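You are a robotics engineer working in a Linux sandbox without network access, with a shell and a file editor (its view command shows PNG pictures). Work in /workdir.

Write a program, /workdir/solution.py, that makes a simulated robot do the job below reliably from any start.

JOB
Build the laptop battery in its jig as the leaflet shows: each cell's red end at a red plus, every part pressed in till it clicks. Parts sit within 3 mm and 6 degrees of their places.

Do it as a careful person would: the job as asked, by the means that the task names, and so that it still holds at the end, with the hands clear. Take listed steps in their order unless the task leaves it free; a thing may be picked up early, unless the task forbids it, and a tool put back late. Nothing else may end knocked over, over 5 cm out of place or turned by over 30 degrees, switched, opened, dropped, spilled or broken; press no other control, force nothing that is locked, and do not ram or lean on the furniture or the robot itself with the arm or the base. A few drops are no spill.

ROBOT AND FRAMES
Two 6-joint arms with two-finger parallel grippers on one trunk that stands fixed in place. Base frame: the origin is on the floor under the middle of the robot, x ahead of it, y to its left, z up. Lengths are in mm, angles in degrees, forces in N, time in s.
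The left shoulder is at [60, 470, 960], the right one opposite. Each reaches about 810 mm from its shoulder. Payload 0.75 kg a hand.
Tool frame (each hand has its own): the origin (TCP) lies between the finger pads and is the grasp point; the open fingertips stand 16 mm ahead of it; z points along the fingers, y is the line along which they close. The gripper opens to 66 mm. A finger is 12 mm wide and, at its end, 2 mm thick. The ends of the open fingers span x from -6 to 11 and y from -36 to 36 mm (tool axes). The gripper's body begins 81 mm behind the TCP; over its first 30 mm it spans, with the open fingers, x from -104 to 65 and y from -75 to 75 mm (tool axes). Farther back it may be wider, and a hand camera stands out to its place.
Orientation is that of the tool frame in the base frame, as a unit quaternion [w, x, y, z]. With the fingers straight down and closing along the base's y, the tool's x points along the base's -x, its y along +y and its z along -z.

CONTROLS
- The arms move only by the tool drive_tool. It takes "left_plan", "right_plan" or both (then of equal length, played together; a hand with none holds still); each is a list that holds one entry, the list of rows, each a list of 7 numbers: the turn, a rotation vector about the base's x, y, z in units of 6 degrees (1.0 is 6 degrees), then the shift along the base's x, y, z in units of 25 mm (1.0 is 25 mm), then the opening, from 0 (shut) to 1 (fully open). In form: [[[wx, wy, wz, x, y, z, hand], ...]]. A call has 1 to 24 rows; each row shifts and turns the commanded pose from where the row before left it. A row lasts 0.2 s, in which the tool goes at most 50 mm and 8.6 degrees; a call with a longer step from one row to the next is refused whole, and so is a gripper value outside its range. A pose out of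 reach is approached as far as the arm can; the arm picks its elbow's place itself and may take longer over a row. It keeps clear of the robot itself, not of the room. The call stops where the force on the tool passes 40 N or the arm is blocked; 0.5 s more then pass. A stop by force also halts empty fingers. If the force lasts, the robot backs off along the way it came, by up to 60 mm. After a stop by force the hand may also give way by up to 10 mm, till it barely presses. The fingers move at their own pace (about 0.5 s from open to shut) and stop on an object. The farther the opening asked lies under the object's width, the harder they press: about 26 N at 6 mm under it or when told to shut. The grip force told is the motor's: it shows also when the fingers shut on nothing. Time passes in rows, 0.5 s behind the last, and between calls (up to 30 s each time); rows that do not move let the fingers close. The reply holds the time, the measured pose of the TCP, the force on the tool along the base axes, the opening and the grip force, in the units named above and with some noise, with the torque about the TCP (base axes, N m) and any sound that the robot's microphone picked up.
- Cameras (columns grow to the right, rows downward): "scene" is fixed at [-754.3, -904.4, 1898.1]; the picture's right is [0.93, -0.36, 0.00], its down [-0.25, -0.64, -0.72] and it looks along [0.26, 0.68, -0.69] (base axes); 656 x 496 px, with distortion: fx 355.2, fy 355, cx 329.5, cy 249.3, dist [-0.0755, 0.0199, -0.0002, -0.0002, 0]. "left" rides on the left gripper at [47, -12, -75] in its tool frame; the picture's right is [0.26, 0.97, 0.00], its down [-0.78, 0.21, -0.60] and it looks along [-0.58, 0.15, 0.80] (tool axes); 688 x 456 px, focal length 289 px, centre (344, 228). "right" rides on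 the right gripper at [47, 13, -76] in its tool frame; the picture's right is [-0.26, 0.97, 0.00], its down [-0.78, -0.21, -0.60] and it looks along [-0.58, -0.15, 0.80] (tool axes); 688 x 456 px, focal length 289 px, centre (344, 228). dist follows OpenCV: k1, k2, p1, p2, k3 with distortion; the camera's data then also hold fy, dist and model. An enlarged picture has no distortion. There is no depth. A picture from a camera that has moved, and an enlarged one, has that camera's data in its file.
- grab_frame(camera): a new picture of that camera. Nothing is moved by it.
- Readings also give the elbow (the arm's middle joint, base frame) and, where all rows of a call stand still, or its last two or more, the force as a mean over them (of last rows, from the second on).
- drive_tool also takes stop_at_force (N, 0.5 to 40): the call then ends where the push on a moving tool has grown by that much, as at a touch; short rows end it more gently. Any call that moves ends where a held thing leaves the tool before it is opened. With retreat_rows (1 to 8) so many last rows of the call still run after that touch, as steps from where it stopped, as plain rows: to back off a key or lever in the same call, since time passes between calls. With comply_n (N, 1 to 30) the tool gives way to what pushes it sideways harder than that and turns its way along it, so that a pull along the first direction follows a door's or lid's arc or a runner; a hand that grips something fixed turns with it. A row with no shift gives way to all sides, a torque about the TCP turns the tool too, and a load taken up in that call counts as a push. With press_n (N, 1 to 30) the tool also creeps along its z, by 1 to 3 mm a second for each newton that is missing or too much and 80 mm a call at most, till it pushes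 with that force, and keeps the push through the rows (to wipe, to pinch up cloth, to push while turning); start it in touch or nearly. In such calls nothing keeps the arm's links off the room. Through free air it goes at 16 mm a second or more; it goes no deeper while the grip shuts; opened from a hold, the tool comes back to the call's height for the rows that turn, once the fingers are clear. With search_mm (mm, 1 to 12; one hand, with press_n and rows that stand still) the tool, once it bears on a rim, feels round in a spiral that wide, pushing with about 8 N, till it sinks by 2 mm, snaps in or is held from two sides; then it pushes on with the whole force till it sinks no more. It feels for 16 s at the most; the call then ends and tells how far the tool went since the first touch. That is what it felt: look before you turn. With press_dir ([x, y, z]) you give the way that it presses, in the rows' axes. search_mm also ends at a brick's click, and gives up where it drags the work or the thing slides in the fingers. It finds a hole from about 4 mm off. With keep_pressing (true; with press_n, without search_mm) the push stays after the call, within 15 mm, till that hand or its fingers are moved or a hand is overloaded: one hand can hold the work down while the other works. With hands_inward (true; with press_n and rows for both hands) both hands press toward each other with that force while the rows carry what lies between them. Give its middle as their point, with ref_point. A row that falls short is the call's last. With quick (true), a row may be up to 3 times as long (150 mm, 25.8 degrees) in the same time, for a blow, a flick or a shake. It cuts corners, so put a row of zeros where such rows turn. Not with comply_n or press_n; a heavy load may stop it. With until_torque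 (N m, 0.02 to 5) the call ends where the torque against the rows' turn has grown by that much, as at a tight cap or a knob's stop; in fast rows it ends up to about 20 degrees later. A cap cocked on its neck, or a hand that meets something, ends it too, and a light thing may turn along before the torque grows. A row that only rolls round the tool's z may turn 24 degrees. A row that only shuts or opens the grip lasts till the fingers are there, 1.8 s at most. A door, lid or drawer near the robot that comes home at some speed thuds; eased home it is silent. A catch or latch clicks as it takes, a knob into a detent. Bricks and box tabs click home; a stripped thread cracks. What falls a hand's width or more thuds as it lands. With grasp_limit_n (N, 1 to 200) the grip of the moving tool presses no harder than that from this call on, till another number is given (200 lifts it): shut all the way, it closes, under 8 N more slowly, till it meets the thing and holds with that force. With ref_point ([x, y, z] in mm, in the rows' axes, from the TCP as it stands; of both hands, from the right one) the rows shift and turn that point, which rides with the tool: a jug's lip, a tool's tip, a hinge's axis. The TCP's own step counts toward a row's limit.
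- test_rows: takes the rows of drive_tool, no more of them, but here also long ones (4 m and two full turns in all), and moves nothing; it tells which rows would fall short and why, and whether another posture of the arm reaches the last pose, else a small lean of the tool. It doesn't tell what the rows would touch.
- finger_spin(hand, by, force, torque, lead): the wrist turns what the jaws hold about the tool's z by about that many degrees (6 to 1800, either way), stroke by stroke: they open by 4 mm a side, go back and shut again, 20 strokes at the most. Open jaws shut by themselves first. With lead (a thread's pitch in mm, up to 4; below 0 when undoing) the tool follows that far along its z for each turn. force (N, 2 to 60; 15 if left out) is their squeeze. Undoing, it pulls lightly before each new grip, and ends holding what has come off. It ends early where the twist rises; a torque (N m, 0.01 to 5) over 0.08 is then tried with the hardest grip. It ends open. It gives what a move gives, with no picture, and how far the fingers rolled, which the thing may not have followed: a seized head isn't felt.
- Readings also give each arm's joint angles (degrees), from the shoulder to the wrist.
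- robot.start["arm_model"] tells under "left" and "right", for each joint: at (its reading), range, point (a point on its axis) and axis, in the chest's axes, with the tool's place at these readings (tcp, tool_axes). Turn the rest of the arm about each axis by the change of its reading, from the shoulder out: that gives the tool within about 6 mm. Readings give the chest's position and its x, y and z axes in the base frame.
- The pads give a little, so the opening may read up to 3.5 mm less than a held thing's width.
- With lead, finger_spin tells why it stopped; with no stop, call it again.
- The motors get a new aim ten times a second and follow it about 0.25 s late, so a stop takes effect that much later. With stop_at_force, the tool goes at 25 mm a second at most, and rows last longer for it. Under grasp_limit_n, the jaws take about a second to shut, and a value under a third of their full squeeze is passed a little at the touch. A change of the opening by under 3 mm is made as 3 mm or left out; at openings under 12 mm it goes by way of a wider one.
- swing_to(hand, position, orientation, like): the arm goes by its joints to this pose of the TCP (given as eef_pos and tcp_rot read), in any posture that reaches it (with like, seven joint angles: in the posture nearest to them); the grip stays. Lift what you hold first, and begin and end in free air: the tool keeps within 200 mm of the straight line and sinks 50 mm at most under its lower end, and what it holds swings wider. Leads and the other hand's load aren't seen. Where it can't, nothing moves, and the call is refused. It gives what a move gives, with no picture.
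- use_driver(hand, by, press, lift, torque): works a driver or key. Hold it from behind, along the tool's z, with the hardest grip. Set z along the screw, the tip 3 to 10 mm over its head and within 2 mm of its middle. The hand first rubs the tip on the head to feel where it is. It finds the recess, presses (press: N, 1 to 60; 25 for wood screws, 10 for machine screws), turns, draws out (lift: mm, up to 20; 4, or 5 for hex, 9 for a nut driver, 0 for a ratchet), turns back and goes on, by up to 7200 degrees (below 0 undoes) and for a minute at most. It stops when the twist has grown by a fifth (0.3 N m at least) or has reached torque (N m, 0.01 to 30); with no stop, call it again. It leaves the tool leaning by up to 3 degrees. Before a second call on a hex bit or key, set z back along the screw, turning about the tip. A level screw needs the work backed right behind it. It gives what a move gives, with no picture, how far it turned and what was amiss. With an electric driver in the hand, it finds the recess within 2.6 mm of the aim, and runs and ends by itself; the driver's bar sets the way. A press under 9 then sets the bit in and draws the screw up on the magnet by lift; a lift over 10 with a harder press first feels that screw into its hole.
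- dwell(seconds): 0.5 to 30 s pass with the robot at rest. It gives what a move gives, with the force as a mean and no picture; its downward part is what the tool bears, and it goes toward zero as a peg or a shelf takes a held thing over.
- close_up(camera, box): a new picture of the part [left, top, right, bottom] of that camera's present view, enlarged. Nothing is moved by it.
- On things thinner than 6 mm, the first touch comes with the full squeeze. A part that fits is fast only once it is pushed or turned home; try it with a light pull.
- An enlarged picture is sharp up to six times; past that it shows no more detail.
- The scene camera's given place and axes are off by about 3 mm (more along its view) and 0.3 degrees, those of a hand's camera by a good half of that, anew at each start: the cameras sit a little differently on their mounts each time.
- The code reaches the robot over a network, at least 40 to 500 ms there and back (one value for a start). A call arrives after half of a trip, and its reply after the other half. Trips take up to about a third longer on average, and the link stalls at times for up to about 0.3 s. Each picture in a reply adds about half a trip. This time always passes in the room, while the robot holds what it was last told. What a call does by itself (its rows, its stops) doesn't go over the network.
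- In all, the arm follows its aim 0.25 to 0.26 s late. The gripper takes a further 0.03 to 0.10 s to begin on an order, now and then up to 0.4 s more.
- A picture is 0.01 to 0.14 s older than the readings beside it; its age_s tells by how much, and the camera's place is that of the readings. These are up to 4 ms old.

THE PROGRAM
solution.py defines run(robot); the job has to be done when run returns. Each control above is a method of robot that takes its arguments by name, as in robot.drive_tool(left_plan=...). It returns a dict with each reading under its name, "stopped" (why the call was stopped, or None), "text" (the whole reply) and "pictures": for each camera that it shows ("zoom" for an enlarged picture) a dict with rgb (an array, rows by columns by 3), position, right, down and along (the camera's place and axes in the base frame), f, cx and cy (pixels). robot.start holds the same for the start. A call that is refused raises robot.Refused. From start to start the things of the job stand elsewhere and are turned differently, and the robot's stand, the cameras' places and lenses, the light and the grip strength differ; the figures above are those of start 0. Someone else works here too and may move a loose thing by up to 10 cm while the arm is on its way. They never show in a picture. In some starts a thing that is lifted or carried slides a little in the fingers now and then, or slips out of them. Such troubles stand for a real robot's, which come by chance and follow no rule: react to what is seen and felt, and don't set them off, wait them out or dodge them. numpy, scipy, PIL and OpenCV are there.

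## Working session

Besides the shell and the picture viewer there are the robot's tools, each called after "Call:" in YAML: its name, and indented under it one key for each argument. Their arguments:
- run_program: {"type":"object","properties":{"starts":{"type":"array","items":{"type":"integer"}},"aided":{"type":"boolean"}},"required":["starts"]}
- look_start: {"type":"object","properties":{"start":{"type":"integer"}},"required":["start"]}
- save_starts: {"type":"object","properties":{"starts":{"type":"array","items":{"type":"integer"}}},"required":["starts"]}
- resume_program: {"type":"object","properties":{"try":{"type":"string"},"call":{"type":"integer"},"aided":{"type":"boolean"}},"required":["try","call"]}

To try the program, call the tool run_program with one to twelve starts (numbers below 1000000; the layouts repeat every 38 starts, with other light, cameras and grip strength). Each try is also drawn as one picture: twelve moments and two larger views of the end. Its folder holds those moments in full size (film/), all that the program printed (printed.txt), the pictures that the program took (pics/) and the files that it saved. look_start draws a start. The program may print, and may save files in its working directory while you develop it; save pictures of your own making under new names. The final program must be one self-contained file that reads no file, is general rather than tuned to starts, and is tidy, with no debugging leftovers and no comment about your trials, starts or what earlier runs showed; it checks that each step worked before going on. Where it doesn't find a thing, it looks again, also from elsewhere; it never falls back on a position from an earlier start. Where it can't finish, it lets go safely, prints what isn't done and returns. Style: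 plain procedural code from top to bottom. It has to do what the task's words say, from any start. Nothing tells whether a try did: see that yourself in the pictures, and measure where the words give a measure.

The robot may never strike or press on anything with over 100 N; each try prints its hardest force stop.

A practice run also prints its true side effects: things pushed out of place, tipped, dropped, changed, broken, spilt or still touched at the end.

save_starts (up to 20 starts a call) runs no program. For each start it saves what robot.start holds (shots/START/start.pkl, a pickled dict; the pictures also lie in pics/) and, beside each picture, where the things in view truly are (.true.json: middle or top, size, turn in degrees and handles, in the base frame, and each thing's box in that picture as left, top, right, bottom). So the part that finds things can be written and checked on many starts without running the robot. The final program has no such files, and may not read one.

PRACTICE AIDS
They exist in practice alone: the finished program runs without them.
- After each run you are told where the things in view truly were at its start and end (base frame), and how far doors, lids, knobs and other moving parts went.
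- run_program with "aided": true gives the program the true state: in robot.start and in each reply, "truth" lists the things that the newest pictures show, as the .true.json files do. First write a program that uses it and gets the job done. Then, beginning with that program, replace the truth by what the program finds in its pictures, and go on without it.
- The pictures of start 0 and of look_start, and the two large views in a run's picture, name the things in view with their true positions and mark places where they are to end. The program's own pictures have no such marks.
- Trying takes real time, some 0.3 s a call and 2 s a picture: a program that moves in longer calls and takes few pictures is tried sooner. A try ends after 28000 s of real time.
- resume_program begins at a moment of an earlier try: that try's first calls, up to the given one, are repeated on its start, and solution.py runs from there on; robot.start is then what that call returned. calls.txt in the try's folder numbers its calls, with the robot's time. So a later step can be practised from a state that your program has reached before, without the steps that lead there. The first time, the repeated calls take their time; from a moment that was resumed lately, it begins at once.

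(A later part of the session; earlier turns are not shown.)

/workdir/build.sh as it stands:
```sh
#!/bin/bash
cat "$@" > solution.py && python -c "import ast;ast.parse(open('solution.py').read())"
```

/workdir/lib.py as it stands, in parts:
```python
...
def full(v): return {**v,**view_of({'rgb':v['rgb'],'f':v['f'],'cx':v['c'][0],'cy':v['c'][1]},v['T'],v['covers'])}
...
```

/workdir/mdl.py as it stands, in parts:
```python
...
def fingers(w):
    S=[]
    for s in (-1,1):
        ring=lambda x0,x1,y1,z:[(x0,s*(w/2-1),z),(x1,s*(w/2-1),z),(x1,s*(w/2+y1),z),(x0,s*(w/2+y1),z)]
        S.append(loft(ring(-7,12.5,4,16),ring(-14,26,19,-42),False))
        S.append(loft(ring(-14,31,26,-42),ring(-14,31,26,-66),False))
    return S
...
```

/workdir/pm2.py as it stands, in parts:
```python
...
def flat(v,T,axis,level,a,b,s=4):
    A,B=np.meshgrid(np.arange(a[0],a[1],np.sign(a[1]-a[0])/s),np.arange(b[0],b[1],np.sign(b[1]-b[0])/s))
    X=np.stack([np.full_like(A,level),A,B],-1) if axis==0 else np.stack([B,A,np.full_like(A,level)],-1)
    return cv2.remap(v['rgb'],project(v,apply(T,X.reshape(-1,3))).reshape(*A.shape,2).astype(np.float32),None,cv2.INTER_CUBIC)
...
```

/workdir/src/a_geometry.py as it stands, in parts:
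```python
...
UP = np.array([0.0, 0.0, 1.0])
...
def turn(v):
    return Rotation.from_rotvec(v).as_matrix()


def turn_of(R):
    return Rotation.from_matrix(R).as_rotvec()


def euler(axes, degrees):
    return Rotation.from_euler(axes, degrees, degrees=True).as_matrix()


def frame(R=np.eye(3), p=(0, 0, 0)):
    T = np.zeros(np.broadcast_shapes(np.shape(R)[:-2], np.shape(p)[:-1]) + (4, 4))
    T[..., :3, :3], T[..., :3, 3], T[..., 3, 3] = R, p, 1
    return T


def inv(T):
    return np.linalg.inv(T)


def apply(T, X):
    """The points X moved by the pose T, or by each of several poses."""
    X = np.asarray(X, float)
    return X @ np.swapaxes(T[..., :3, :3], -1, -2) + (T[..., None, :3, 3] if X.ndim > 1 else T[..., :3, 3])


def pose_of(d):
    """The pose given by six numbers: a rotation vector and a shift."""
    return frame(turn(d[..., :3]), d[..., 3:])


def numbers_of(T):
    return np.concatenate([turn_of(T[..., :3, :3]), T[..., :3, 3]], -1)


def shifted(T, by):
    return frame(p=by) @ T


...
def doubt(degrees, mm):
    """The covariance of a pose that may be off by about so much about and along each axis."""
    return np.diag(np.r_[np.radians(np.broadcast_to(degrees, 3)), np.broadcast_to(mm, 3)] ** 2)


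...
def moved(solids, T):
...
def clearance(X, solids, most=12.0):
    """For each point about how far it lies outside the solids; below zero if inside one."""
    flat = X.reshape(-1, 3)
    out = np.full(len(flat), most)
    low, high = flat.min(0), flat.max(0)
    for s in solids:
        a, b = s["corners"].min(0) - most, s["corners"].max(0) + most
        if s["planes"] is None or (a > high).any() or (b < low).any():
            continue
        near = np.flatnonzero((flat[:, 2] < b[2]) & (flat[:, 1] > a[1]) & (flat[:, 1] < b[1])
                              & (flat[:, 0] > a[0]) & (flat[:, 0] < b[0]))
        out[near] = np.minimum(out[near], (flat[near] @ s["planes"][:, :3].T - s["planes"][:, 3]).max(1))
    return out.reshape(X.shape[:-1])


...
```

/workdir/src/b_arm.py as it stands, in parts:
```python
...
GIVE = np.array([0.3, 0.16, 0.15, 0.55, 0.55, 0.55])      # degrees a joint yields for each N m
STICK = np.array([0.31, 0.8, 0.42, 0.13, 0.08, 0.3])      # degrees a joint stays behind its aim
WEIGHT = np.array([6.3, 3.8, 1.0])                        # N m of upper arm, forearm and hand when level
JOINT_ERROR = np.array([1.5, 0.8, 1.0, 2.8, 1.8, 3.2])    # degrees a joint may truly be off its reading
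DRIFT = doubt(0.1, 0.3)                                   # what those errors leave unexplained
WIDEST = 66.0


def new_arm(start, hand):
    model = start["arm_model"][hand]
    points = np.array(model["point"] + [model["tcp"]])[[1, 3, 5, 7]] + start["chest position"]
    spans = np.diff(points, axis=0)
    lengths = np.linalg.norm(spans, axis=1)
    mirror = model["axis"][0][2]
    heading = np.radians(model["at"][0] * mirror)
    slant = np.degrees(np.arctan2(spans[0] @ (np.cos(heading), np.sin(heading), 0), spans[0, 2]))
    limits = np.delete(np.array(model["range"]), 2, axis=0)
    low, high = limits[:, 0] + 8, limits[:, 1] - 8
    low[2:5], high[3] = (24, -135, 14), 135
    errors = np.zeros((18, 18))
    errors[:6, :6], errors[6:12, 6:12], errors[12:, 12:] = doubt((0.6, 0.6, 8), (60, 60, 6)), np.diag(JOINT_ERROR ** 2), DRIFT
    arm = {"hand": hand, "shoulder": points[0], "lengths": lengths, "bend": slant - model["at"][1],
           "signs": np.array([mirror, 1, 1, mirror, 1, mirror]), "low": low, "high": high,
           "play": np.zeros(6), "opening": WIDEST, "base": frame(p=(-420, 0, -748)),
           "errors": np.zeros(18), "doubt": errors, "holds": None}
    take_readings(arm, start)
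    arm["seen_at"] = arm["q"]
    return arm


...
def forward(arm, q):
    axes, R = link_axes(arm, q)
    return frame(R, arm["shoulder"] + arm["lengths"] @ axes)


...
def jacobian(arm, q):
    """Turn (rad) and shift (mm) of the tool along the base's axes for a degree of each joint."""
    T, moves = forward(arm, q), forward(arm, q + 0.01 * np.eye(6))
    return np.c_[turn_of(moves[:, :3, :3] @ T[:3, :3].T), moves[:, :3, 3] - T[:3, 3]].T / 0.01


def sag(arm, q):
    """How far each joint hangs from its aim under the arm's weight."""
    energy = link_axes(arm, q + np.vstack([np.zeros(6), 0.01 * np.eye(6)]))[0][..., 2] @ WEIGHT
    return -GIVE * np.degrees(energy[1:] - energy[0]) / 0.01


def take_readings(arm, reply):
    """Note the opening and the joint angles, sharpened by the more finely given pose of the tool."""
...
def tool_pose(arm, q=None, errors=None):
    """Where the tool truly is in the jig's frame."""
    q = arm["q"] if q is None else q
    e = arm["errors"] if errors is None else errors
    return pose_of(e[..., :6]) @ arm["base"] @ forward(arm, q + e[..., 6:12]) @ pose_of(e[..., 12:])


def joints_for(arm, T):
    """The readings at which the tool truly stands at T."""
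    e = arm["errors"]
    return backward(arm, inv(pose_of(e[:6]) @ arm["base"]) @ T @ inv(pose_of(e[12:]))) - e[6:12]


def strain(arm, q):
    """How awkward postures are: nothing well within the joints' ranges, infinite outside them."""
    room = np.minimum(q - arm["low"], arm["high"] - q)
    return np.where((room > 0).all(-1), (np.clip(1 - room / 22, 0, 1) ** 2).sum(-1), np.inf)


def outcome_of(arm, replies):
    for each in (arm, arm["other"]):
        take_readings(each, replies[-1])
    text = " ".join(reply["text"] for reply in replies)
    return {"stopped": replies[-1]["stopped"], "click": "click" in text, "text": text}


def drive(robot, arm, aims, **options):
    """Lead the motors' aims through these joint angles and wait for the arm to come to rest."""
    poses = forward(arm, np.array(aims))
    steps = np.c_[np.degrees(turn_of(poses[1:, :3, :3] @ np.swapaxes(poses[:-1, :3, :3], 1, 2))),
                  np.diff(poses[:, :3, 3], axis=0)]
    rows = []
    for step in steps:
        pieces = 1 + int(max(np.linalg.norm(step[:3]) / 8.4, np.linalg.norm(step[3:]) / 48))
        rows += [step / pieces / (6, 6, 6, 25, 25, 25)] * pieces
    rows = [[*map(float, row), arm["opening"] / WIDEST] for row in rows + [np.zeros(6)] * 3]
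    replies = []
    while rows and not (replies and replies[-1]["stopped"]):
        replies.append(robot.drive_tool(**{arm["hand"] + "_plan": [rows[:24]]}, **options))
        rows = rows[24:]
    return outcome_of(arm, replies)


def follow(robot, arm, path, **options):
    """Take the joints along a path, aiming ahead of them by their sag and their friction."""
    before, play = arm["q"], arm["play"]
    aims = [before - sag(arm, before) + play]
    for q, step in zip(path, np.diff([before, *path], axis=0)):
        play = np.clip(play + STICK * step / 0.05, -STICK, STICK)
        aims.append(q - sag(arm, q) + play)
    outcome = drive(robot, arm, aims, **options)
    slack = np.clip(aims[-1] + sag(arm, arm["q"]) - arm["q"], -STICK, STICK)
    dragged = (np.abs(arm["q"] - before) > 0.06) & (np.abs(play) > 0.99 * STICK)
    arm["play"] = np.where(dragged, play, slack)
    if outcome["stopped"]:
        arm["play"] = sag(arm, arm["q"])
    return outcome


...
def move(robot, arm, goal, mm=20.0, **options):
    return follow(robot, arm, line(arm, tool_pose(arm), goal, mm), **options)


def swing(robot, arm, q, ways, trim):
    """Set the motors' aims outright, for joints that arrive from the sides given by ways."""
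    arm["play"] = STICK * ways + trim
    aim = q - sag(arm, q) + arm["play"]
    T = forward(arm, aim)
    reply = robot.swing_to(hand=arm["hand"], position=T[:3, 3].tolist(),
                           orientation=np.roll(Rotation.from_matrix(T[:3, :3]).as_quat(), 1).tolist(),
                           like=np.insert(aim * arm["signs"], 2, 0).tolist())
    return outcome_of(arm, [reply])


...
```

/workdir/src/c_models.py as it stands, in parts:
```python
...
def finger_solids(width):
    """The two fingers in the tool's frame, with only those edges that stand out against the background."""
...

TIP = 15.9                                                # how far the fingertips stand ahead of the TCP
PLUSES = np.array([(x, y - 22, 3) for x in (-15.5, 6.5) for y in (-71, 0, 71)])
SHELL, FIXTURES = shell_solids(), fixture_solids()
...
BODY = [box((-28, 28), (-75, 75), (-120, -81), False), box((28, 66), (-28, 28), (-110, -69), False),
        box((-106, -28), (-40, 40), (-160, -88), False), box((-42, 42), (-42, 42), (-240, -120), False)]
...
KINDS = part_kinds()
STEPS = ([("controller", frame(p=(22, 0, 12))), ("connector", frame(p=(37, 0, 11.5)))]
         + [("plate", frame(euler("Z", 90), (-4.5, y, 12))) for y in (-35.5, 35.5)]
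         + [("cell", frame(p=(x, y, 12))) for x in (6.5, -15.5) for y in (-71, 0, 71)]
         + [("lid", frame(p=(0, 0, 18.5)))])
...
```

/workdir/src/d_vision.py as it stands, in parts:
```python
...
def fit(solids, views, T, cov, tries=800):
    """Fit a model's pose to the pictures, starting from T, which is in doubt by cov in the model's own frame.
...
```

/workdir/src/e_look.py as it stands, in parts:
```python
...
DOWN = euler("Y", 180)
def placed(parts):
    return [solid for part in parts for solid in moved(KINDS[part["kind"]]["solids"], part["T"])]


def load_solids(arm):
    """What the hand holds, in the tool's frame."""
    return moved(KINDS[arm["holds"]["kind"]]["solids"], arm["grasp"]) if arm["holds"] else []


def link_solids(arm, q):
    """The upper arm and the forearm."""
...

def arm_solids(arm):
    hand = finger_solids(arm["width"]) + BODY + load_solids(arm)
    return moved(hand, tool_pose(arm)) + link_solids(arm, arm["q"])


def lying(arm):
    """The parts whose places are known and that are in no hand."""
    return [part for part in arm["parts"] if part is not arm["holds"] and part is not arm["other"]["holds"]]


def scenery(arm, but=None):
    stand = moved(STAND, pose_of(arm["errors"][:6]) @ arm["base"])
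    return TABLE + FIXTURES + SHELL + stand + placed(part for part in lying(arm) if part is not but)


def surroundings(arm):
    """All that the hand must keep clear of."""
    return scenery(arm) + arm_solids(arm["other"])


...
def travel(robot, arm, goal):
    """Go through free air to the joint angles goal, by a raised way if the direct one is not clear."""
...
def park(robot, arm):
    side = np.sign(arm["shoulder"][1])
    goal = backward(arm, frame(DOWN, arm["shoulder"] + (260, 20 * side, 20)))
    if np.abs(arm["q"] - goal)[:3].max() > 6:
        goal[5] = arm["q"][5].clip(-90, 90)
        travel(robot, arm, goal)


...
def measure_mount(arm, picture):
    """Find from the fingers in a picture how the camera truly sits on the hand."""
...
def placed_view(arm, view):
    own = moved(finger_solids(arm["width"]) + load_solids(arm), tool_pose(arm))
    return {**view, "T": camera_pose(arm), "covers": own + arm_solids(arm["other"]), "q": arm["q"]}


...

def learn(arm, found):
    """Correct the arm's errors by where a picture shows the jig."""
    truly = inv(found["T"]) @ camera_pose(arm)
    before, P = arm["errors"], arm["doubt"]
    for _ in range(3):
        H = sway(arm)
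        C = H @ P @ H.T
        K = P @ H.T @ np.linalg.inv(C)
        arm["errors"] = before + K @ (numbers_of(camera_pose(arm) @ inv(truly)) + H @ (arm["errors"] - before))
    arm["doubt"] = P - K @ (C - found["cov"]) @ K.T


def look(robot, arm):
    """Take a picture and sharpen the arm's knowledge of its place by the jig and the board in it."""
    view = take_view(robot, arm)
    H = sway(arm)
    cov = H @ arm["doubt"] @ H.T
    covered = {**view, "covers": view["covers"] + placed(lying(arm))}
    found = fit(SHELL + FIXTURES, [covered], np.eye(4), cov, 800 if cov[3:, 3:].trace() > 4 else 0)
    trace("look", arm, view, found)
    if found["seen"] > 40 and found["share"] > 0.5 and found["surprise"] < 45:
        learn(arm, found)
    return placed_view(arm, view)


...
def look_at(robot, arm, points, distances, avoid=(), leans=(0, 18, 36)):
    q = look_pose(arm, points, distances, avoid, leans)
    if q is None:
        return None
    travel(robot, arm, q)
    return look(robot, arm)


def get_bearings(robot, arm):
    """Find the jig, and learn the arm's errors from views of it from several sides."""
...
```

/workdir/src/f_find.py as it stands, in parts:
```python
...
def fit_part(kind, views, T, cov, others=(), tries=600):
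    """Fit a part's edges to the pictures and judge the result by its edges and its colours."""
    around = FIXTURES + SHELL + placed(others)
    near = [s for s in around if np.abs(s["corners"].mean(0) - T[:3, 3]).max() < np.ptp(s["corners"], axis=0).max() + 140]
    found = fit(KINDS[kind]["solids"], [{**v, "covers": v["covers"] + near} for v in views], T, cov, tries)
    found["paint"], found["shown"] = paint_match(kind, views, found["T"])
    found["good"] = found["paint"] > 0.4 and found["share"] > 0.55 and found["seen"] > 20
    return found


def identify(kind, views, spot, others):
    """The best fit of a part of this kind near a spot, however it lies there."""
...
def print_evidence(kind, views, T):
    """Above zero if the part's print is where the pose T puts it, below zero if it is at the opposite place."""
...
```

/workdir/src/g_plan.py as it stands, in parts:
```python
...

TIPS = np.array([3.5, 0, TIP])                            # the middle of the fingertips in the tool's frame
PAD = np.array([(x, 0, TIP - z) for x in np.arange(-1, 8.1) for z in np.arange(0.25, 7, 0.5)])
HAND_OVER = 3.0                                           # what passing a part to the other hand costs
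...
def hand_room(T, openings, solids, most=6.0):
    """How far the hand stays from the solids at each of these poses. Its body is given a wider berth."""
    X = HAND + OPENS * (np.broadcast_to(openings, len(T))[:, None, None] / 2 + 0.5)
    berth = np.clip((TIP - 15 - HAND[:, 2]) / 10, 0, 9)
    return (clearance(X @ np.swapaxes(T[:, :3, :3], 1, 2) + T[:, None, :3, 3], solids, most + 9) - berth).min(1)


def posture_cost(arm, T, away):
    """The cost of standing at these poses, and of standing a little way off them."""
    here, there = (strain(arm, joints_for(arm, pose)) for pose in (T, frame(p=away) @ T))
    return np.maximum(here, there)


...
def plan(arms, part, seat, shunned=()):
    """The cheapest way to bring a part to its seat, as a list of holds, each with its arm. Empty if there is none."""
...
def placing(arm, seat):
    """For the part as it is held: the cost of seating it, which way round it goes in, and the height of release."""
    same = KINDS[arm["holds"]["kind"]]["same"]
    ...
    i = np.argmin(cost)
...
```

```bash
cd /workdir && python - <<'E'
s=open('src/a_geometry.py').read()
s=s.replace("low, high = flat.min(0), flat.max(0)","low, high = flat.min(0, initial=np.inf), flat.max(0, initial=-np.inf)")
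s=s.replace("out = np.full(len(flat), most)","out = np.full(len(flat), float(most))")
open('src/a_geometry.py','w').write(s)
E
python -c "
from lib import *
import scipy;print(scipy.__version__, euler('ZY',np.zeros((0,2))).shape, turn(np.zeros((0,3))).shape, turn_of(np.zeros((0,3,3))).shape)"; python t18.py 7 6 0 18
```

```text
1.16.1 (0, 3, 3) (0, 3, 3) (0, 3)
{'cell': 746, 'plate': 1908, 'controller': 3780, 'connector': 2632, 'lid': 1008} 516
start 7
 controller 4.8 2.5s r w18 tip[2, 0, 0] a[1.0, 0.0, 0.0] | l w5 tip[0, 30, 3] a[0.0, -0.3, -1.0] @[102, -22, 65]
 connector  4.9 1.4s r w17 tip[1, 0, 0] a[1.0, -0.3, 0.0] | l w31 tip[0, 0, 1] a[0.0, 0.0, -1.0] @[102, -22, 65]
 plate      0.2 2.2s r w4 tip[0, -6, 1] a[0.0, 0.3, -1.0]
 plate      1.0 1.8s r w4 tip[0, -11, 1] a[0.0, 0.3, -1.0]
 cell       2.3 2.9s l w18 tip[0, 0, -1] a[-0.2, -0.3, -0.9]
 cell       2.1 3.5s l w18 tip[0, 13, -1] a[0.0, -0.0, -1.0]
 cell       1.4 3.4s l w18 tip[0, 0, -1] a[0.0, -0.0, -1.0]
 cell       2.8 3.5s l w18 tip[0, 20, -1] a[0.0, -0.0, -1.0]
 cell       1.8 3.4s l w18 tip[0, 6, -1] a[0.0, -0.0, -1.0]
 cell       1.7 3.5s l w18 tip[0, 0, -1] a[0.0, -0.0, -1.0]
 lid        1.1 1.0s l w56 tip[0, 30, -1] a[0.0, -0.3, -1.0]
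start 6
 controller 6.9 1.2s r w18 tip[2, 0, 0] a[1.0, 0.0, 0.0] | l w5 tip[0, 33, 4] a[0.0, -0.7, -0.7] @[-88, 128, 65]
 connector  5.2 1.1s l w11 tip[0, 10, -1] a[0.0, -0.7, 0.7] | r w11 tip[0, -9, 4] a[0.0, -0.0, -1.0] @[-88, 38, 95]
 plate      0.1 1.2s r w4 tip[0, 0, 1] a[0.0, -0.0, -1.0]
 plate      0.1 1.2s r w4 tip[0, -5, 1] a[0.0, 0.0, -1.0]
 cell       3.1 1.7s r w18 tip[0, -5, -1] a[0.2, 0.5, -0.8]
 cell       6.1 4.0s l w18 tip[0, 20, -4] a[0.0, -0.0, -1.0] | r w18 tip[-1, -13, 1] a[-0.7, -0.0, 0.7] @[-88, 218, 65]
 cell       3.0 2.9s l w18 tip[0, 20, -1] a[0.2, -0.3, -0.9]
 cell       2.3 1.7s r w18 tip[0, 6, -1] a[0.0, -0.3, -1.0]
 cell       2.8 3.1s r w18 tip[0, -6, -1] a[0.3, 0.3, -0.9]
 cell       3.2 3.2s l w18 tip[0, 20, -1] a[0.2, -0.3, -0.9]
 lid        inf 0.7s 
start 0
 controller 4.9 1.1s r w18 tip[2, 0, 0] a[1.0, 0.0, 0.0] | l w5 tip[0, 30, 3] a[0.0, -0.3, -1.0] @[-138, -72, 65]
 connector  5.1 0.7s r w17 tip[3, -8, 0] a[1.0, 0.3, 0.0] | l w11 tip[0, 11, 6] a[0.0, -0.3, -1.0] @[-68, -72, 65]
 plate      1.7 1.3s r w4 tip[0, 9, 3] a[-0.0, -0.7, -0.7]
 plate      5.1 1.4s r w4 tip[0, 11, 1] a[-0.0, -0.3, -1.0] | l w4 tip[0, -7, 3] a[0.0, 0.9, -0.5] @[-138, -72, 65]
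 cell       2.8 2.7s l w18 tip[0, -6, -1] a[0.0, -0.5, -0.9]
 cell       2.4 3.1s l w18 tip[0, 13, -1] a[0.0, -0.0, -1.0]
 cell       1.5 1.6s l w18 tip[0, 6, -1] a[0.0, -0.0, -1.0]
 cell       2.7 3.1s l w18 tip[0, 6, -1] a[0.0, -0.3, -1.0]
 cell       2.1 3.3s l w18 tip[0, 13, -1] a[0.0, -0.0, -1.0]
 cell       2.0 1.8s l w18 tip[0, 6, -1] a[-0.3, -0.0, -1.0]
 lid        2.3 0.6s r w56 tip[0, -30, 1] a[0.0, 0.5, -0.9]
start 18
 controller 6.0 1.0s r w18 tip[2, -12, 0] a[1.0, 0.0, 0.0] | l w5 tip[0, 30, 3] a[0.0, -0.3, -1.0] @[-68, -22, 65]
 connector  6.1 0.6s r w31 tip[2, 0, 0] a[1.0, 0.0, 0.0] | l w11 tip[0, -6, 5] a[0.0, -0.5, -0.9] @[-138, -22, 65]
 plate      0.8 1.7s r w4 tip[0, 11, 1] a[0.0, -0.3, -1.0]
 plate      5.2 1.5s r w4 tip[0, 11, 1] a[-0.0, -0.3, -1.0] | l w4 tip[0, -12, 3] a[0.0, 0.9, -0.5] @[-68, -22, 65]
 cell       3.4 3.0s l w18 tip[0, 20, -1] a[0.0, -0.3, -1.0]
 cell       2.7 3.4s l w18 tip[0, 6, -1] a[0.0, -0.3, -1.0]
 cell       1.8 2.3s l w18 tip[0, 13, -1] a[0.0, -0.0, -1.0]
 cell       3.1 3.3s l w18 tip[0, 20, -1] a[0.0, -0.3, -1.0]
 cell       2.5 3.3s l w18 tip[0, 13, -1] a[0.0, -0.3, -1.0]
 cell       2.0 3.1s l w18 tip[0, 13, -1] a[0.0, -0.0, -1.0]
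 lid        inf 0.5s 
```

```bash
cd /workdir && python - <<'E'
s=open('src/b_arm.py').read()
s=s.replace("low[2:5], high[3] = (24, -135, 14), 135","low[2:5], high[1], high[3] = (26, -135, 14), limits[1, 1] - 2.5, 135")
s=s.replace("(np.clip(1 - room / 22, 0, 1) ** 2)","(np.clip(1 - room / (22, 12, 22, 22, 22, 22), 0, 1) ** 2)")
s=s.replace('''"errors": np.zeros(18), "doubt": errors, "holds": None}''','''"errors": np.zeros(18), "doubt": errors, "holds": None, "clicks": 0}''')
s=s.replace('''def outcome_of(arm, replies):
    for each in (arm, arm["other"]):
        take_readings(each, replies[-1])
    text = " ".join(reply["text"] for reply in replies)
    return {"stopped": replies[-1]["stopped"], "click": "click" in text, "text": text}
''','''def carry(arm):
    if arm["holds"]:
        arm["holds"]["T"] = tool_pose(arm) @ arm["grasp"]


def take_replies(arm, replies):
    """Note the readings and count the clicks. Tells why the move was stopped, if it was."""
    for each in (arm["other"], arm):
        take_readings(each, replies[-1])
        carry(each)
    arm["clicks"] += sum(reply["text"].count(sound) for reply in replies for sound in ("snap", "click"))
    trace("replies", arm, replies)
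    return replies[-1]["stopped"]
''')
s=s.replace("return outcome_of(arm, replies)","return take_replies(arm, replies)")
s=s.replace("outcome = drive(robot, arm, aims, **options)","stopped = drive(robot, arm, aims, **options)")
s=s.replace('''    if outcome["stopped"]:
        arm["play"] = sag(arm, arm["q"])
    return outcome''','''    if stopped:
        arm["play"] = sag(arm, arm["q"])
    return stopped''')
i=s.index("def swing(")
s=s[:i]+'''def swing(robot, arm, q, play):
    """Set the motors' aims outright, which is finer than rows are, to lie beyond the joint angles q by play."""
    before = arm["q"] - sag(arm, arm["q"]) + arm["play"]
    aim, arm["play"] = q - sag(arm, q) + play, play
    T = forward(arm, aim)
    try:
        reply = robot.swing_to(hand=arm["hand"], position=T[:3, 3].tolist(),
                               orientation=np.roll(Rotation.from_matrix(T[:3, :3]).as_quat(), 1).tolist(),
                               like=np.insert(aim * arm["signs"], 2, 0).tolist())
    except robot.Refused:
        trace("refused", arm, aim)
        return drive(robot, arm, [before, aim])
    return take_replies(arm, [reply])


def settle(robot, arm, goal, way, within, size=20.0):
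    """Rehearse the last 10 mm along way until the tool stops at goal. Tells the play with which to go on."""
    q = joints_for(arm, goal)
    step = q - joints_for(arm, shifted(goal, -10 * way))
    sides, trim = np.where(step < 0, -1, 1), np.zeros(6)
    via = q - sides * np.maximum(np.abs(step), RUN_UP)
    for gain in (0.9, 0.6, 0.6, 0.5):
        swing(robot, arm, via, trim - sides * STICK)
        swing(robot, arm, q, trim + sides * STICK)
        miss = numbers_of(inv(frame(p=goal[:3, 3])) @ tool_pose(arm) @ frame(goal[:3, :3].T))
        trace("settle", miss)
        if np.linalg.norm(np.r_[miss[:3] * size, miss[3:] - 0.6 * (miss[3:] @ way) * way]) < within:
            break
        trim = trim + gain * (q - arm["q"])
    return trim + sides * STICK


def pushing(arm, q, force):
    """The play beyond the joint angles q at which the fingertips push straight down with this force."""
    down = -force * UP
    wrench = np.r_[np.cross(forward(arm, q)[:3, :3] @ TIPS, down), down]
    return GIVE * np.degrees(jacobian(arm, q).T @ wrench) / 1000


def set_fingers(robot, arm, opening):
    arm["opening"] = float(np.clip(opening, 0, WIDEST))
    rows = [[0, 0, 0, 0, 0, 0, arm["opening"] / WIDEST]] * 4
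    return take_replies(arm, [robot.drive_tool(**{arm["hand"] + "_plan": [rows]})])
'''
s=s.replace('''WEIGHT = ''','''RUN_UP = np.array([0.3, 0.3, 0.5, 0.6, 0.5, 0.8])         # degrees a joint needs to get going
WEIGHT = ''',1)
s=s.replace('''WIDEST = 66.0
''','''WIDEST = 66.0
TIP = 15.9                                                # how far the fingertips stand ahead of the TCP
TIPS = np.array([3.5, 0, TIP])                            # their middle in the tool's frame
''')
open('src/b_arm.py','w').write(s)
s=open('src/c_models.py').read()
s=s.replace("TIP = 15.9                                                # how far the fingertips stand ahead of the TCP\n","")
open('src/c_models.py','w').write(s)
s=open('src/g_plan.py').read()
s=s.replace("TIPS = np.array([3.5, 0, TIP])                            # the middle of the fingertips in the tool's frame\n","")
open('src/g_plan.py','w').write(s)
s=open('src/e_look.py').read()
s=s.replace('''def arm_solids(arm):
    hand = finger_solids(arm["width"]) + BODY + load_solids(arm)
    return moved(hand, tool_pose(arm)) + link_solids(arm, arm["q"])
''','''def arm_solids(arm):
    return moved(finger_solids(arm["width"]) + BODY, tool_pose(arm)) + link_solids(arm, arm["q"])
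''')
s=s.replace('''    return scenery(arm) + arm_solids(arm["other"])
''','''    other = arm["other"]
    return scenery(arm) + arm_solids(other) + moved(load_solids(other), tool_pose(other))
''')
s=s.replace('''own = moved(finger_solids(arm["width"]) + load_solids(arm), tool_pose(arm))''','''own = moved(finger_solids(arm["width"]), tool_pose(arm))''')
s=s.replace('''view["covers"] + placed(lying(arm))}''','''view["covers"] + placed(arm["parts"])}''')
s=s.replace('''        learn(arm, found)
    return placed_view(arm, view)''','''        learn(arm, found)
    carry(arm)
    return placed_view(arm, view)''')
open('src/e_look.py','w').write(s)
s=open('src/f_find.py').read()
s=s.replace('''    found = fit(KINDS[kind]["solids"], [{**v''','''    if kind == "cell":
        cov = cov * np.outer(*[(1, 0.01, 1, 1, 1, 1)] * 2)
    found = fit(KINDS[kind]["solids"], [{**v''')
open('src/f_find.py','w').write(s)
E
cat > src/h_handle.py <<'E'


# ---------------------------------------------------------------- taking, passing and seating a part

def backed(T, mm):
    return T @ frame(p=-mm * UP)


def others(arm, part):
    return [each for each in arm["parts"] if each is not part]


def has_hold(arm):
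    return abs(arm["width"] - arm["pinch"] + 1) < max(2.2, 0.2 * arm["pinch"])


def shut_on(robot, arm, part, hold):
    """Shut the fingers on a part, which the hold's grasp centres between them. Tells whether they have it."""
    set_fingers(robot, arm, 0)
    arm["pinch"] = hold["width"]
    if not has_hold(arm):
        return False
    meant, grasp = inv(hold["grasp"]), inv(tool_pose(arm)) @ part["T"]
    slip = numbers_of(grasp @ inv(meant)) * (0, 1, 0, 1, 0, 1)
    arm["holds"], arm["grasp"] = part, pose_of(slip) @ meant
    arm["grasp"][[0, 2], 3] = grasp[[0, 2], 3]
    arm["first_grasp"] = arm["grasp"]
    return True


def check_hold(robot, arm):
    """See how the part sits in the fingers. Tells the view, or None if the part is gone."""
    part = arm["holds"]
    view = look(robot, arm) if has_hold(arm) else None
    about_tips = frame(p=TIPS - 3 * UP)
    for start, degrees, mm in (("first_grasp", (2, 3, 1.5), (1, 0.4, 0.7)), ("grasp", (3, 14, 3), (5, 0.6, 5))):
        if view is None:
            break
        to_part = inv(arm[start]) @ about_tips
        R, A = to_part[:3, :3], np.eye(6)
        A[:3, :3], A[3:, 3:], A[3:, :3] = R, R, np.cross(to_part[:3, 3], R.T).T
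        found = fit_part(part["kind"], [view], tool_pose(arm) @ arm[start], A @ doubt(degrees, mm) @ A.T, others(arm, part))
        trace("held", arm, view, found, start)
        if found["share"] > 0.62 and found["surprise"] < 16:
            arm[start] = arm[start] if start == "first_grasp" else inv(tool_pose(arm)) @ found["T"]
            arm["grasp"] = inv(tool_pose(arm)) @ found["T"]
            arm["first_grasp"] = arm[start]
            carry(arm)
            return view
    if view is None:
        arm["holds"], part["sure"] = None, False
    return view


def pick(robot, arm, part, hold):
    """Take a lying part. Tells whether the hand has it afterwards."""
    set_fingers(robot, arm, hold["opening"])
    travel(robot, arm, joints_for(arm, backed(part["T"] @ hold["grasp"], 35)))
    view = look(robot, arm)
    found = fit_part(part["kind"], part["views"][-2:] + [view], part["T"], doubt(2, 1.5), others(arm, part))
    last = fit_part(part["kind"], [view], found["T"], doubt(0.2, 0.2), others(arm, part), 0)
    trace("pick", arm, view, found, last, part)
    if last["share"] < 0.5 or last["paint"] < 0.2:
        part["sure"] = False
        return False
    part["T"] = found["T"]
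    goal = part["T"] @ hold["grasp"]
    move(robot, arm, backed(goal, 22))
    play = settle(robot, arm, backed(goal, 8), goal[:3, 2], 0.9)
    thin = hand_room(goal[None], hold["opening"], scenery(arm)[:2])[0] < 1.6
    swing(robot, arm, joints_for(arm, shifted(goal, -1.5 * thin * UP)), play)
    if not shut_on(robot, arm, part, hold):
        set_fingers(robot, arm, hold["opening"])
        move(robot, arm, backed(goal, 35), 10)
        part["sure"] = False
        return False
    move(robot, arm, shifted(goal, 28 * UP), 8)
    return check_hold(robot, arm) is not None


def hand_over(robot, giver, hold):
    """Pass the part to the other hand. Tells whether that hand has it afterwards."""
    taker, part = giver["other"], giver["holds"]
    travel(robot, giver, joints_for(giver, hold["meeting"] @ inv(giver["grasp"])))
    if not check_hold(robot, giver):
        return False
    set_fingers(robot, taker, hold["width"] + 12)
    seen = part["T"]
    for mm in (55, 25):
        goal = backed(seen @ hold["grasp"], mm)
        travel(robot, taker, joints_for(taker, goal)) if mm > 50 else move(robot, taker, goal)
        view = look(robot, taker)
        found = fit_part(part["kind"], [view], part["T"], doubt(1.5, 1.5), others(taker, part))
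        trace("offer", taker, view, found, part)
        seen = found["T"] if found["share"] > 0.55 else part["T"]
    goal = seen @ hold["grasp"]
    play = settle(robot, taker, backed(goal, 10), goal[:3, 2], 1.0)
    swing(robot, taker, joints_for(taker, goal), play)
    part["T"] = seen
    leaver = giver if has_hold(giver) and shut_on(robot, taker, part, hold) else taker
    leaver["holds"] = None
    set_fingers(robot, leaver, leaver["pinch"] + 12)
    move(robot, leaver, backed(tool_pose(leaver), 55), 10)
    park(robot, leaver)
    return check_hold(robot, leaver["other"]) is not None and leaver is giver


def shell_pose(arm, view):
    """The shell has a little play in its jig: where this view shows it."""
    covered = {**view, "covers": view["covers"] + FIXTURES[1:] + placed(arm["parts"])}
    found = fit(SHELL, [covered], np.eye(4), doubt((0.05, 0.05, 0.3), (0.7, 0.7, 0.1)), 0)
    trace("shell", found)
    return found["T"] if found["share"] > 0.55 else np.eye(4)


def push_home(robot, arm, q, play, most):
    """Push down harder and harder until it clicks, then ease off. Tells whether it did."""
    clicks = arm["clicks"]
    for force in np.arange(5, most + 1, 4.5):
        stopped = swing(robot, arm, q, play + pushing(arm, q, force))
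        trace("push", arm, force)
        if stopped or arm["clicks"] > clicks:
            break
    swing(robot, arm, q, play)
    return arm["clicks"] > clicks


def insert(robot, arm, seat):
    """Lower the held part into its seat and let go. Tells whether it went in; if not, it is kept in the hand."""
    part = arm["holds"]
    kind = KINDS[part["kind"]]
    _, seat, drop = placing(arm, seat)
    shell, clicks = np.eye(4), arm["clicks"]

    def over(height, aside=(0, 0)):
        return shifted(shell @ seat, (*aside, height)) @ inv(arm["grasp"])

    travel(robot, arm, joints_for(arm, over(kind["rim"] + 16)))
    for aside in ((0, 0), (0, 0), (0.7, 0.7), (-0.7, -0.7), (0.7, -0.7), (-0.7, 0.7)):
        view = check_hold(robot, arm)
        if not view:
            return False
        shell = shell_pose(arm, view)
        move(robot, arm, over(kind["rim"] + 12, aside), 10)
        play = settle(robot, arm, over(kind["rim"] + 2, aside), -UP, 0.45, kind["half"][1])
        for height in np.linspace(kind["rim"], drop - 1.5 * (drop == 0), 4)[1:]:
            swing(robot, arm, joints_for(arm, over(height, aside)), play)
            trace("lower", arm, height, shell @ seat)
        if part["T"][2, 3] - seat[2, 3] < drop + 3:
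            break
        move(robot, arm, over(kind["rim"] + 12), 6)
    else:
        return False
    if drop == 0 and arm["clicks"] == clicks:
        push_home(robot, arm, joints_for(arm, over(0)), play, 19)
    arm["holds"], part["T"], part["clicked"] = None, shell @ seat, arm["clicks"] > clicks
    set_fingers(robot, arm, arm["pinch"] + 3)
    move(robot, arm, shifted(tool_pose(arm), 25 * UP), 8)
    return True


def press(robot, arms, part, along):
    """Press a part that lies in its seat with the shut fingertips, so far along it. Tells whether it clicked."""
    spot = apply(part["T"], KINDS[part["kind"]]["half"] * (0, along, 1))
    leans = [(a, b) for a in range(-50, 51, 10) for b in (-20, -10, 0, 10, 20)]
    R = (part["T"][:3, :3] @ euler("XY", leans)[:, None] @ euler("Z", np.arange(0, 360, 90)[:, None]) @ DOWN).reshape(-1, 3, 3)
    lowest = TIPS + np.outer(np.clip(-R[:, 2, 0] * 40, -5, 5), (1, 0, 0))
    T = frame(R, spot - (R @ lowest[..., None])[..., 0])
    narrow = KINDS[part["kind"]]["half"][0] < 4
    cost = 4 * (1 + R[:, 2, 2]) + 3 * narrow * np.abs(R[:, :, 0] @ part["T"][:3, 1]) + 2 * np.abs(R[:, 2, 0])
    cost[hand_room(shifted(T, UP), 0, scenery(arms[0], part)) < 0.3] = np.inf
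    costs = np.array([cost + posture_cost(arm, T, 20 * UP) + np.abs(joints_for(arm, T) - arm["q"]).sum(1) / 150 for arm in arms])
    which, i = np.unravel_index(np.argmin(costs), costs.shape)
    arm = arms[which]
    if not np.isfinite(costs.min()):
        return False
    park(robot, arm["other"])
    set_fingers(robot, arm, 0)
    travel(robot, arm, joints_for(arm, shifted(T[i], 20 * UP)))
    look(robot, arm)
    play = settle(robot, arm, shifted(T[i], 6 * UP), -UP, 0.8)
    clicks = arm["clicks"]
    swing(robot, arm, joints_for(arm, T[i]), play)
    trace("touch", arm, spot)
    if arm["clicks"] == clicks:
        push_home(robot, arm, joints_for(arm, T[i]), play, 33)
    move(robot, arm, shifted(T[i], 25 * UP), 10)
    return arm["clicks"] > clicks
E
cat > xc.py <<'E'


import pickle,time
LOG=[]; R_=[None]
def say(*a): print(*a,file=open('trace.txt','a'))
def deg(T): return numbers_of(T)*np.r_[[57.3]*3,1,1,1]
def fs(f): return 'share %.2f seen %d sur %.1f'%(f['share'],f['seen'],f['surprise'])+(' paint %.2f'%f['paint'] if 'paint' in f else '')
def tip(arm): return apply(tool_pose(arm),TIPS)
def desc(l):
    G=l['grasp']; return '%s w%.0f tip%s a%s'%(l['arm']['hand'][0],l['width'],np.round(apply(G,TIPS)).astype(int).tolist(),np.round(G[:3,2],1).tolist())+(' @%s'%np.round(l['meeting'][:3,3]).astype(int).tolist() if 'meeting' in l else '')
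def trace(tag,*a):
    robot=R_[0]; n=robot.n
    if tag in('look','jig') and a[2]:
        arm,view,found=a; say(n,'      ',tag,arm['hand'][0],np.round(arm['q']),fs(found),deg(found['T']))
    elif tag=='replies':
        for r in a[1]:
            h=[l for l in r['text'].split('\n') if l.startswith('heard')]
            if h or r['stopped']: say(n,'  !!',h,r['stopped'],a[0]['hand'],tip(a[0]),a[0]['force'])
    elif tag=='refused': say(n,'  !! refused',a[1])
    elif tag=='settle': say(n,'       settle',a[0]*np.r_[[57.3]*3,1,1,1])
    elif tag=='plan': say(n,'PLAN',a[0]['kind'],a[0]['T'][:3,3],'%.1f'%a[1][0],' | '.join(map(desc,a[1][1])))
    elif tag=='held':
        arm,view,f,start=a; k=arm['holds']['kind']; g=inv(tool_pose(arm))@f['T']
        say(n,'   held',start,fs(f),'w',arm['width'],'d',deg(g@inv(arm['first_grasp']))[:3],g[:3,3]-arm['first_grasp'][:3,3],'at',f['T'][:3,3],'true',true(k,f['T'][:3,3])); keep('held',arm,view,kind=k,P=f['T'])
    elif tag=='pick':
        arm,view,f,l,p=a; say(n,'   pick',fs(f),'last',fs(l),f['T'][:3,3],'true',true(p['kind'],f['T'][:3,3])); keep('pick',arm,view,kind=p['kind'],P=f['T'])
    elif tag=='offer':
        arm,view,f,p=a; say(n,'   offer',fs(f),deg(inv(p['T'])@f['T']),f['T'][:3,3],'true',true(p['kind'],f['T'][:3,3])); keep('offer',arm,view,kind=p['kind'],P=f['T'])
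    elif tag=='shell': say(n,'   shell',fs(a[0]),deg(a[0]['T']))
    elif tag=='push': say(n,'     push',a[1],'tip',tip(a[0]),'F',a[0]['force'])
    elif tag=='touch': say(n,'     touch',a[1],'tip',tip(a[0]),'F',a[0]['force'])
    elif tag=='lower': say(n,'     lower %.1f'%a[1],deg(a[0]['holds']['T']@frame(a[2][:3,:3].T))-np.r_[0,0,0,a[2][:3,3]],'F',a[0]['force'])
    elif tag=='spot' and a[2]: say(n,'   spot',a[0],a[1],fs(a[2]),'shown %.2f'%a[2]['shown'],a[2]['T'][:3,3])
    elif tag=='grain': pass
    elif tag=='seen':
        arm,view,f,p=a; say(n,'   seen',p['kind'],fs(f),deg(f['T']),'true',true(p['kind'],f['T'][:3,3])); keep('seen',arm,view,kind=p['kind'],P=f['T'])
    else: say(n,tag,*a)
def keep(tag,arm,v,**more):
    if v: pickle.dump((tag,R_[0].n,arm['hand'],{**{k:v[k] for k in('rgb','f','c','T','covers','q')},**more}),open('log.pkl','ab'))
    return v
NAME={'cell':'battery cell','plate':'contact plate','controller':'controller board','connector':'battery connector','lid':'battery lid'}
class Spy:
    def __init__(s,r):
        s.r=r; s.start=r.start; s.Refused=r.Refused; s.n=0; s.truth=r.start.get('truth',[]); R_[0]=s
        sh=[t['centre'] for t in s.truth if t['name']=='battery shell']; s.O=np.array(sh[0])-[9,0,10] if sh else None
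        np.set_printoptions(suppress=True,precision=2,linewidth=200)
    def __getattr__(s,k):
        def f(**kw):
            s.n+=1; r=getattr(s.r,k)(**kw)
            if r.get('truth'): s.truth=r['truth']
            return r
        return f
def true(kind,P):
    robot=R_[0]; c=[t for t in robot.truth if t['name']==NAME[kind]]
    if not c or robot.O is None: return None
    t=min(c,key=lambda t:np.linalg.norm(np.array(t['centre'])-robot.O-P)); return '%s %s/%s'%((np.array(t['centre'])-robot.O).astype(int).tolist(),t['yaw'],t.get('tilt'))
E
cat > x6.py <<'E'
def close_look(robot,arm,P,d,V):
    L=np.linalg.norm(d); return look_at(robot,arm,[P-d,P,P+d],(135+L*.6,170+L*.6,230+L*.6),V)
def run(robot):
    robot=Spy(robot); s=robot.start; arms=[new_arm(s,h) for h in('right','left')]; parts=[]
    arms[0]['other'],arms[1]['other']=arms[1],arms[0]
    for a in arms: a['parts']=parts; measure_mount(a,s['pictures'][a['hand']])
    for a in arms: park(robot,a)
    for a in arms: get_bearings(robot,a); park(robot,a)
    for k,n in NAME.items():
        for t in {tuple(t['centre']):t for t in s['truth'] if t['name']==n}.values():
            P=np.array(t['centre'])-robot.O; R=euler('Z',t['yaw']+90)
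            if k=='plate': R=euler('Z',90)
            if k in('controller','connector'): R=R@euler('Y',90)
            parts.append({'kind':k,'T':frame(R,P),'seated':False,'sure':False})
    for kind,seat in STEPS:
        part=min((p for p in parts if p['kind']==kind and not p['seated']),key=lambda p:np.linalg.norm(p['T'][:3,3]-seat[:3,3]))
        say('=========',kind,seat[:3,3],'cpu',time.process_time())
        arm=min(arms,key=lambda a:abs(a['shoulder'][1]+a['base'][1,3]+a['errors'][4]-part['T'][1,3])); park(robot,arm['other']); set_fingers(robot,arm,66)
        V=[]
        for i in range(2):
            v=close_look(robot,arm,part['T'][:3,3],part['T'][:3,1]*KINDS[kind]['half'][1],V); V+=[v] if v else []
        f=identify(kind,V,part['T'][:3,3]*(1,1,0)-8*UP,others(arm,part)); part['T']=f['T']; part['views']=V
        e=print_evidence(kind,V,part['T']); trace('seen',arm,V[-1],f,part); say('evidence',e)
        if e<0: part['T']=part['T']@frame(KINDS[kind]['flip'])
        for n in range(5):
            route=plan(arms,part,seat)
            if not route: return
            arm=route[0]['arm']; park(robot,arm['other'])
            if arm['holds'] is not part: ok=pick(robot,arm,part,route[0])
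            elif len(route)>1: ok=hand_over(robot,arm,route[1])
            else:
                ok=insert(robot,arm,seat); break
            if not ok: break
        if not ok: say('FAILED'); return
        if not part['clicked']: say('press',press(robot,arms,part,0))
        part['seated']=True; arm=max(arms,key=lambda a:a['q'][1]); V=[look(robot,arm)]
        V+=[close_look(robot,arm,seat[:3,3],seat[:3,1]*KINDS[kind]['half'][1],V)]
        trace('seen',arm,V[-1],fit_part(kind,V,part['T'],doubt(2,1.5),others(arm,part)),part)
    for a in arms: park(robot,a)
E
./build.sh src/*.py xc.py x6.py
```

```text
(no output)
```

Call:
run_program:
  starts: [7]
  aided: true

```text
start 7: the program ran to its end; ended at 1280 s after 669 calls; force stops 0; side effects: pack lid is still touched; picture: runs/020_start7/film.png
truly, at the start (base frame, mm): controller board middle [300.0, -71.0, 750.0], turned 83.0 degrees; battery connector middle [289.0, -345.0, 745.0], turned -67.0 degrees; contact plate middle [328.0, -153.0, 757.0], turned -90.0 degrees; contact plate middle [328.0, -203.0, 757.0], turned -90.0 degrees; battery cell middle [285.0, 327.0, 757.0], turned -90.0 degrees; battery cell middle [368.0, 292.0, 757.0], turned 90.0 degrees; battery cell middle [418.0, 292.0, 757.0], turned -90.0 degrees; battery cell middle [269.0, 166.0, 757.0], turned -58.0 degrees; battery cell middle [368.0, 202.0, 757.0], turned -90.0 degrees; battery cell middle [418.0, 202.0, 757.0], turned -90.0 degrees; battery lid middle [492.0, 36.0, 755.0], turned -100.0 degrees; battery shell middle [377.0, 22.0, 758.0], turned -90.0 degrees; battery parts board middle [413.0, 22.0, 748.0], turned -90.0 degrees
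truly, at the end (base frame, mm): controller board middle [393.0, 15.0, 765.0], turned 90.0 degrees; battery connector middle [406.0, 21.0, 759.0], turned -90.0 degrees; battery cell middle [353.0, 92.0, 760.0], turned -90.0 degrees; battery cell middle [353.0, -50.0, 760.0], turned -90.0 degrees; battery cell middle [353.0, 21.0, 760.0], turned -90.0 degrees; battery lid middle [371.0, 24.0, 780.0], turned -90.0 degrees; battery shell middle [377.0, 21.0, 758.0], turned -90.0 degrees; battery parts board middle [413.0, 22.0, 748.0], turned -90.0 degrees; battery leaflet middle [760.0, 19.0, 873.0], turned -92.0 degrees; yellow plug middle [563.0, -677.0, 745.0], turned -90.0 degrees
```

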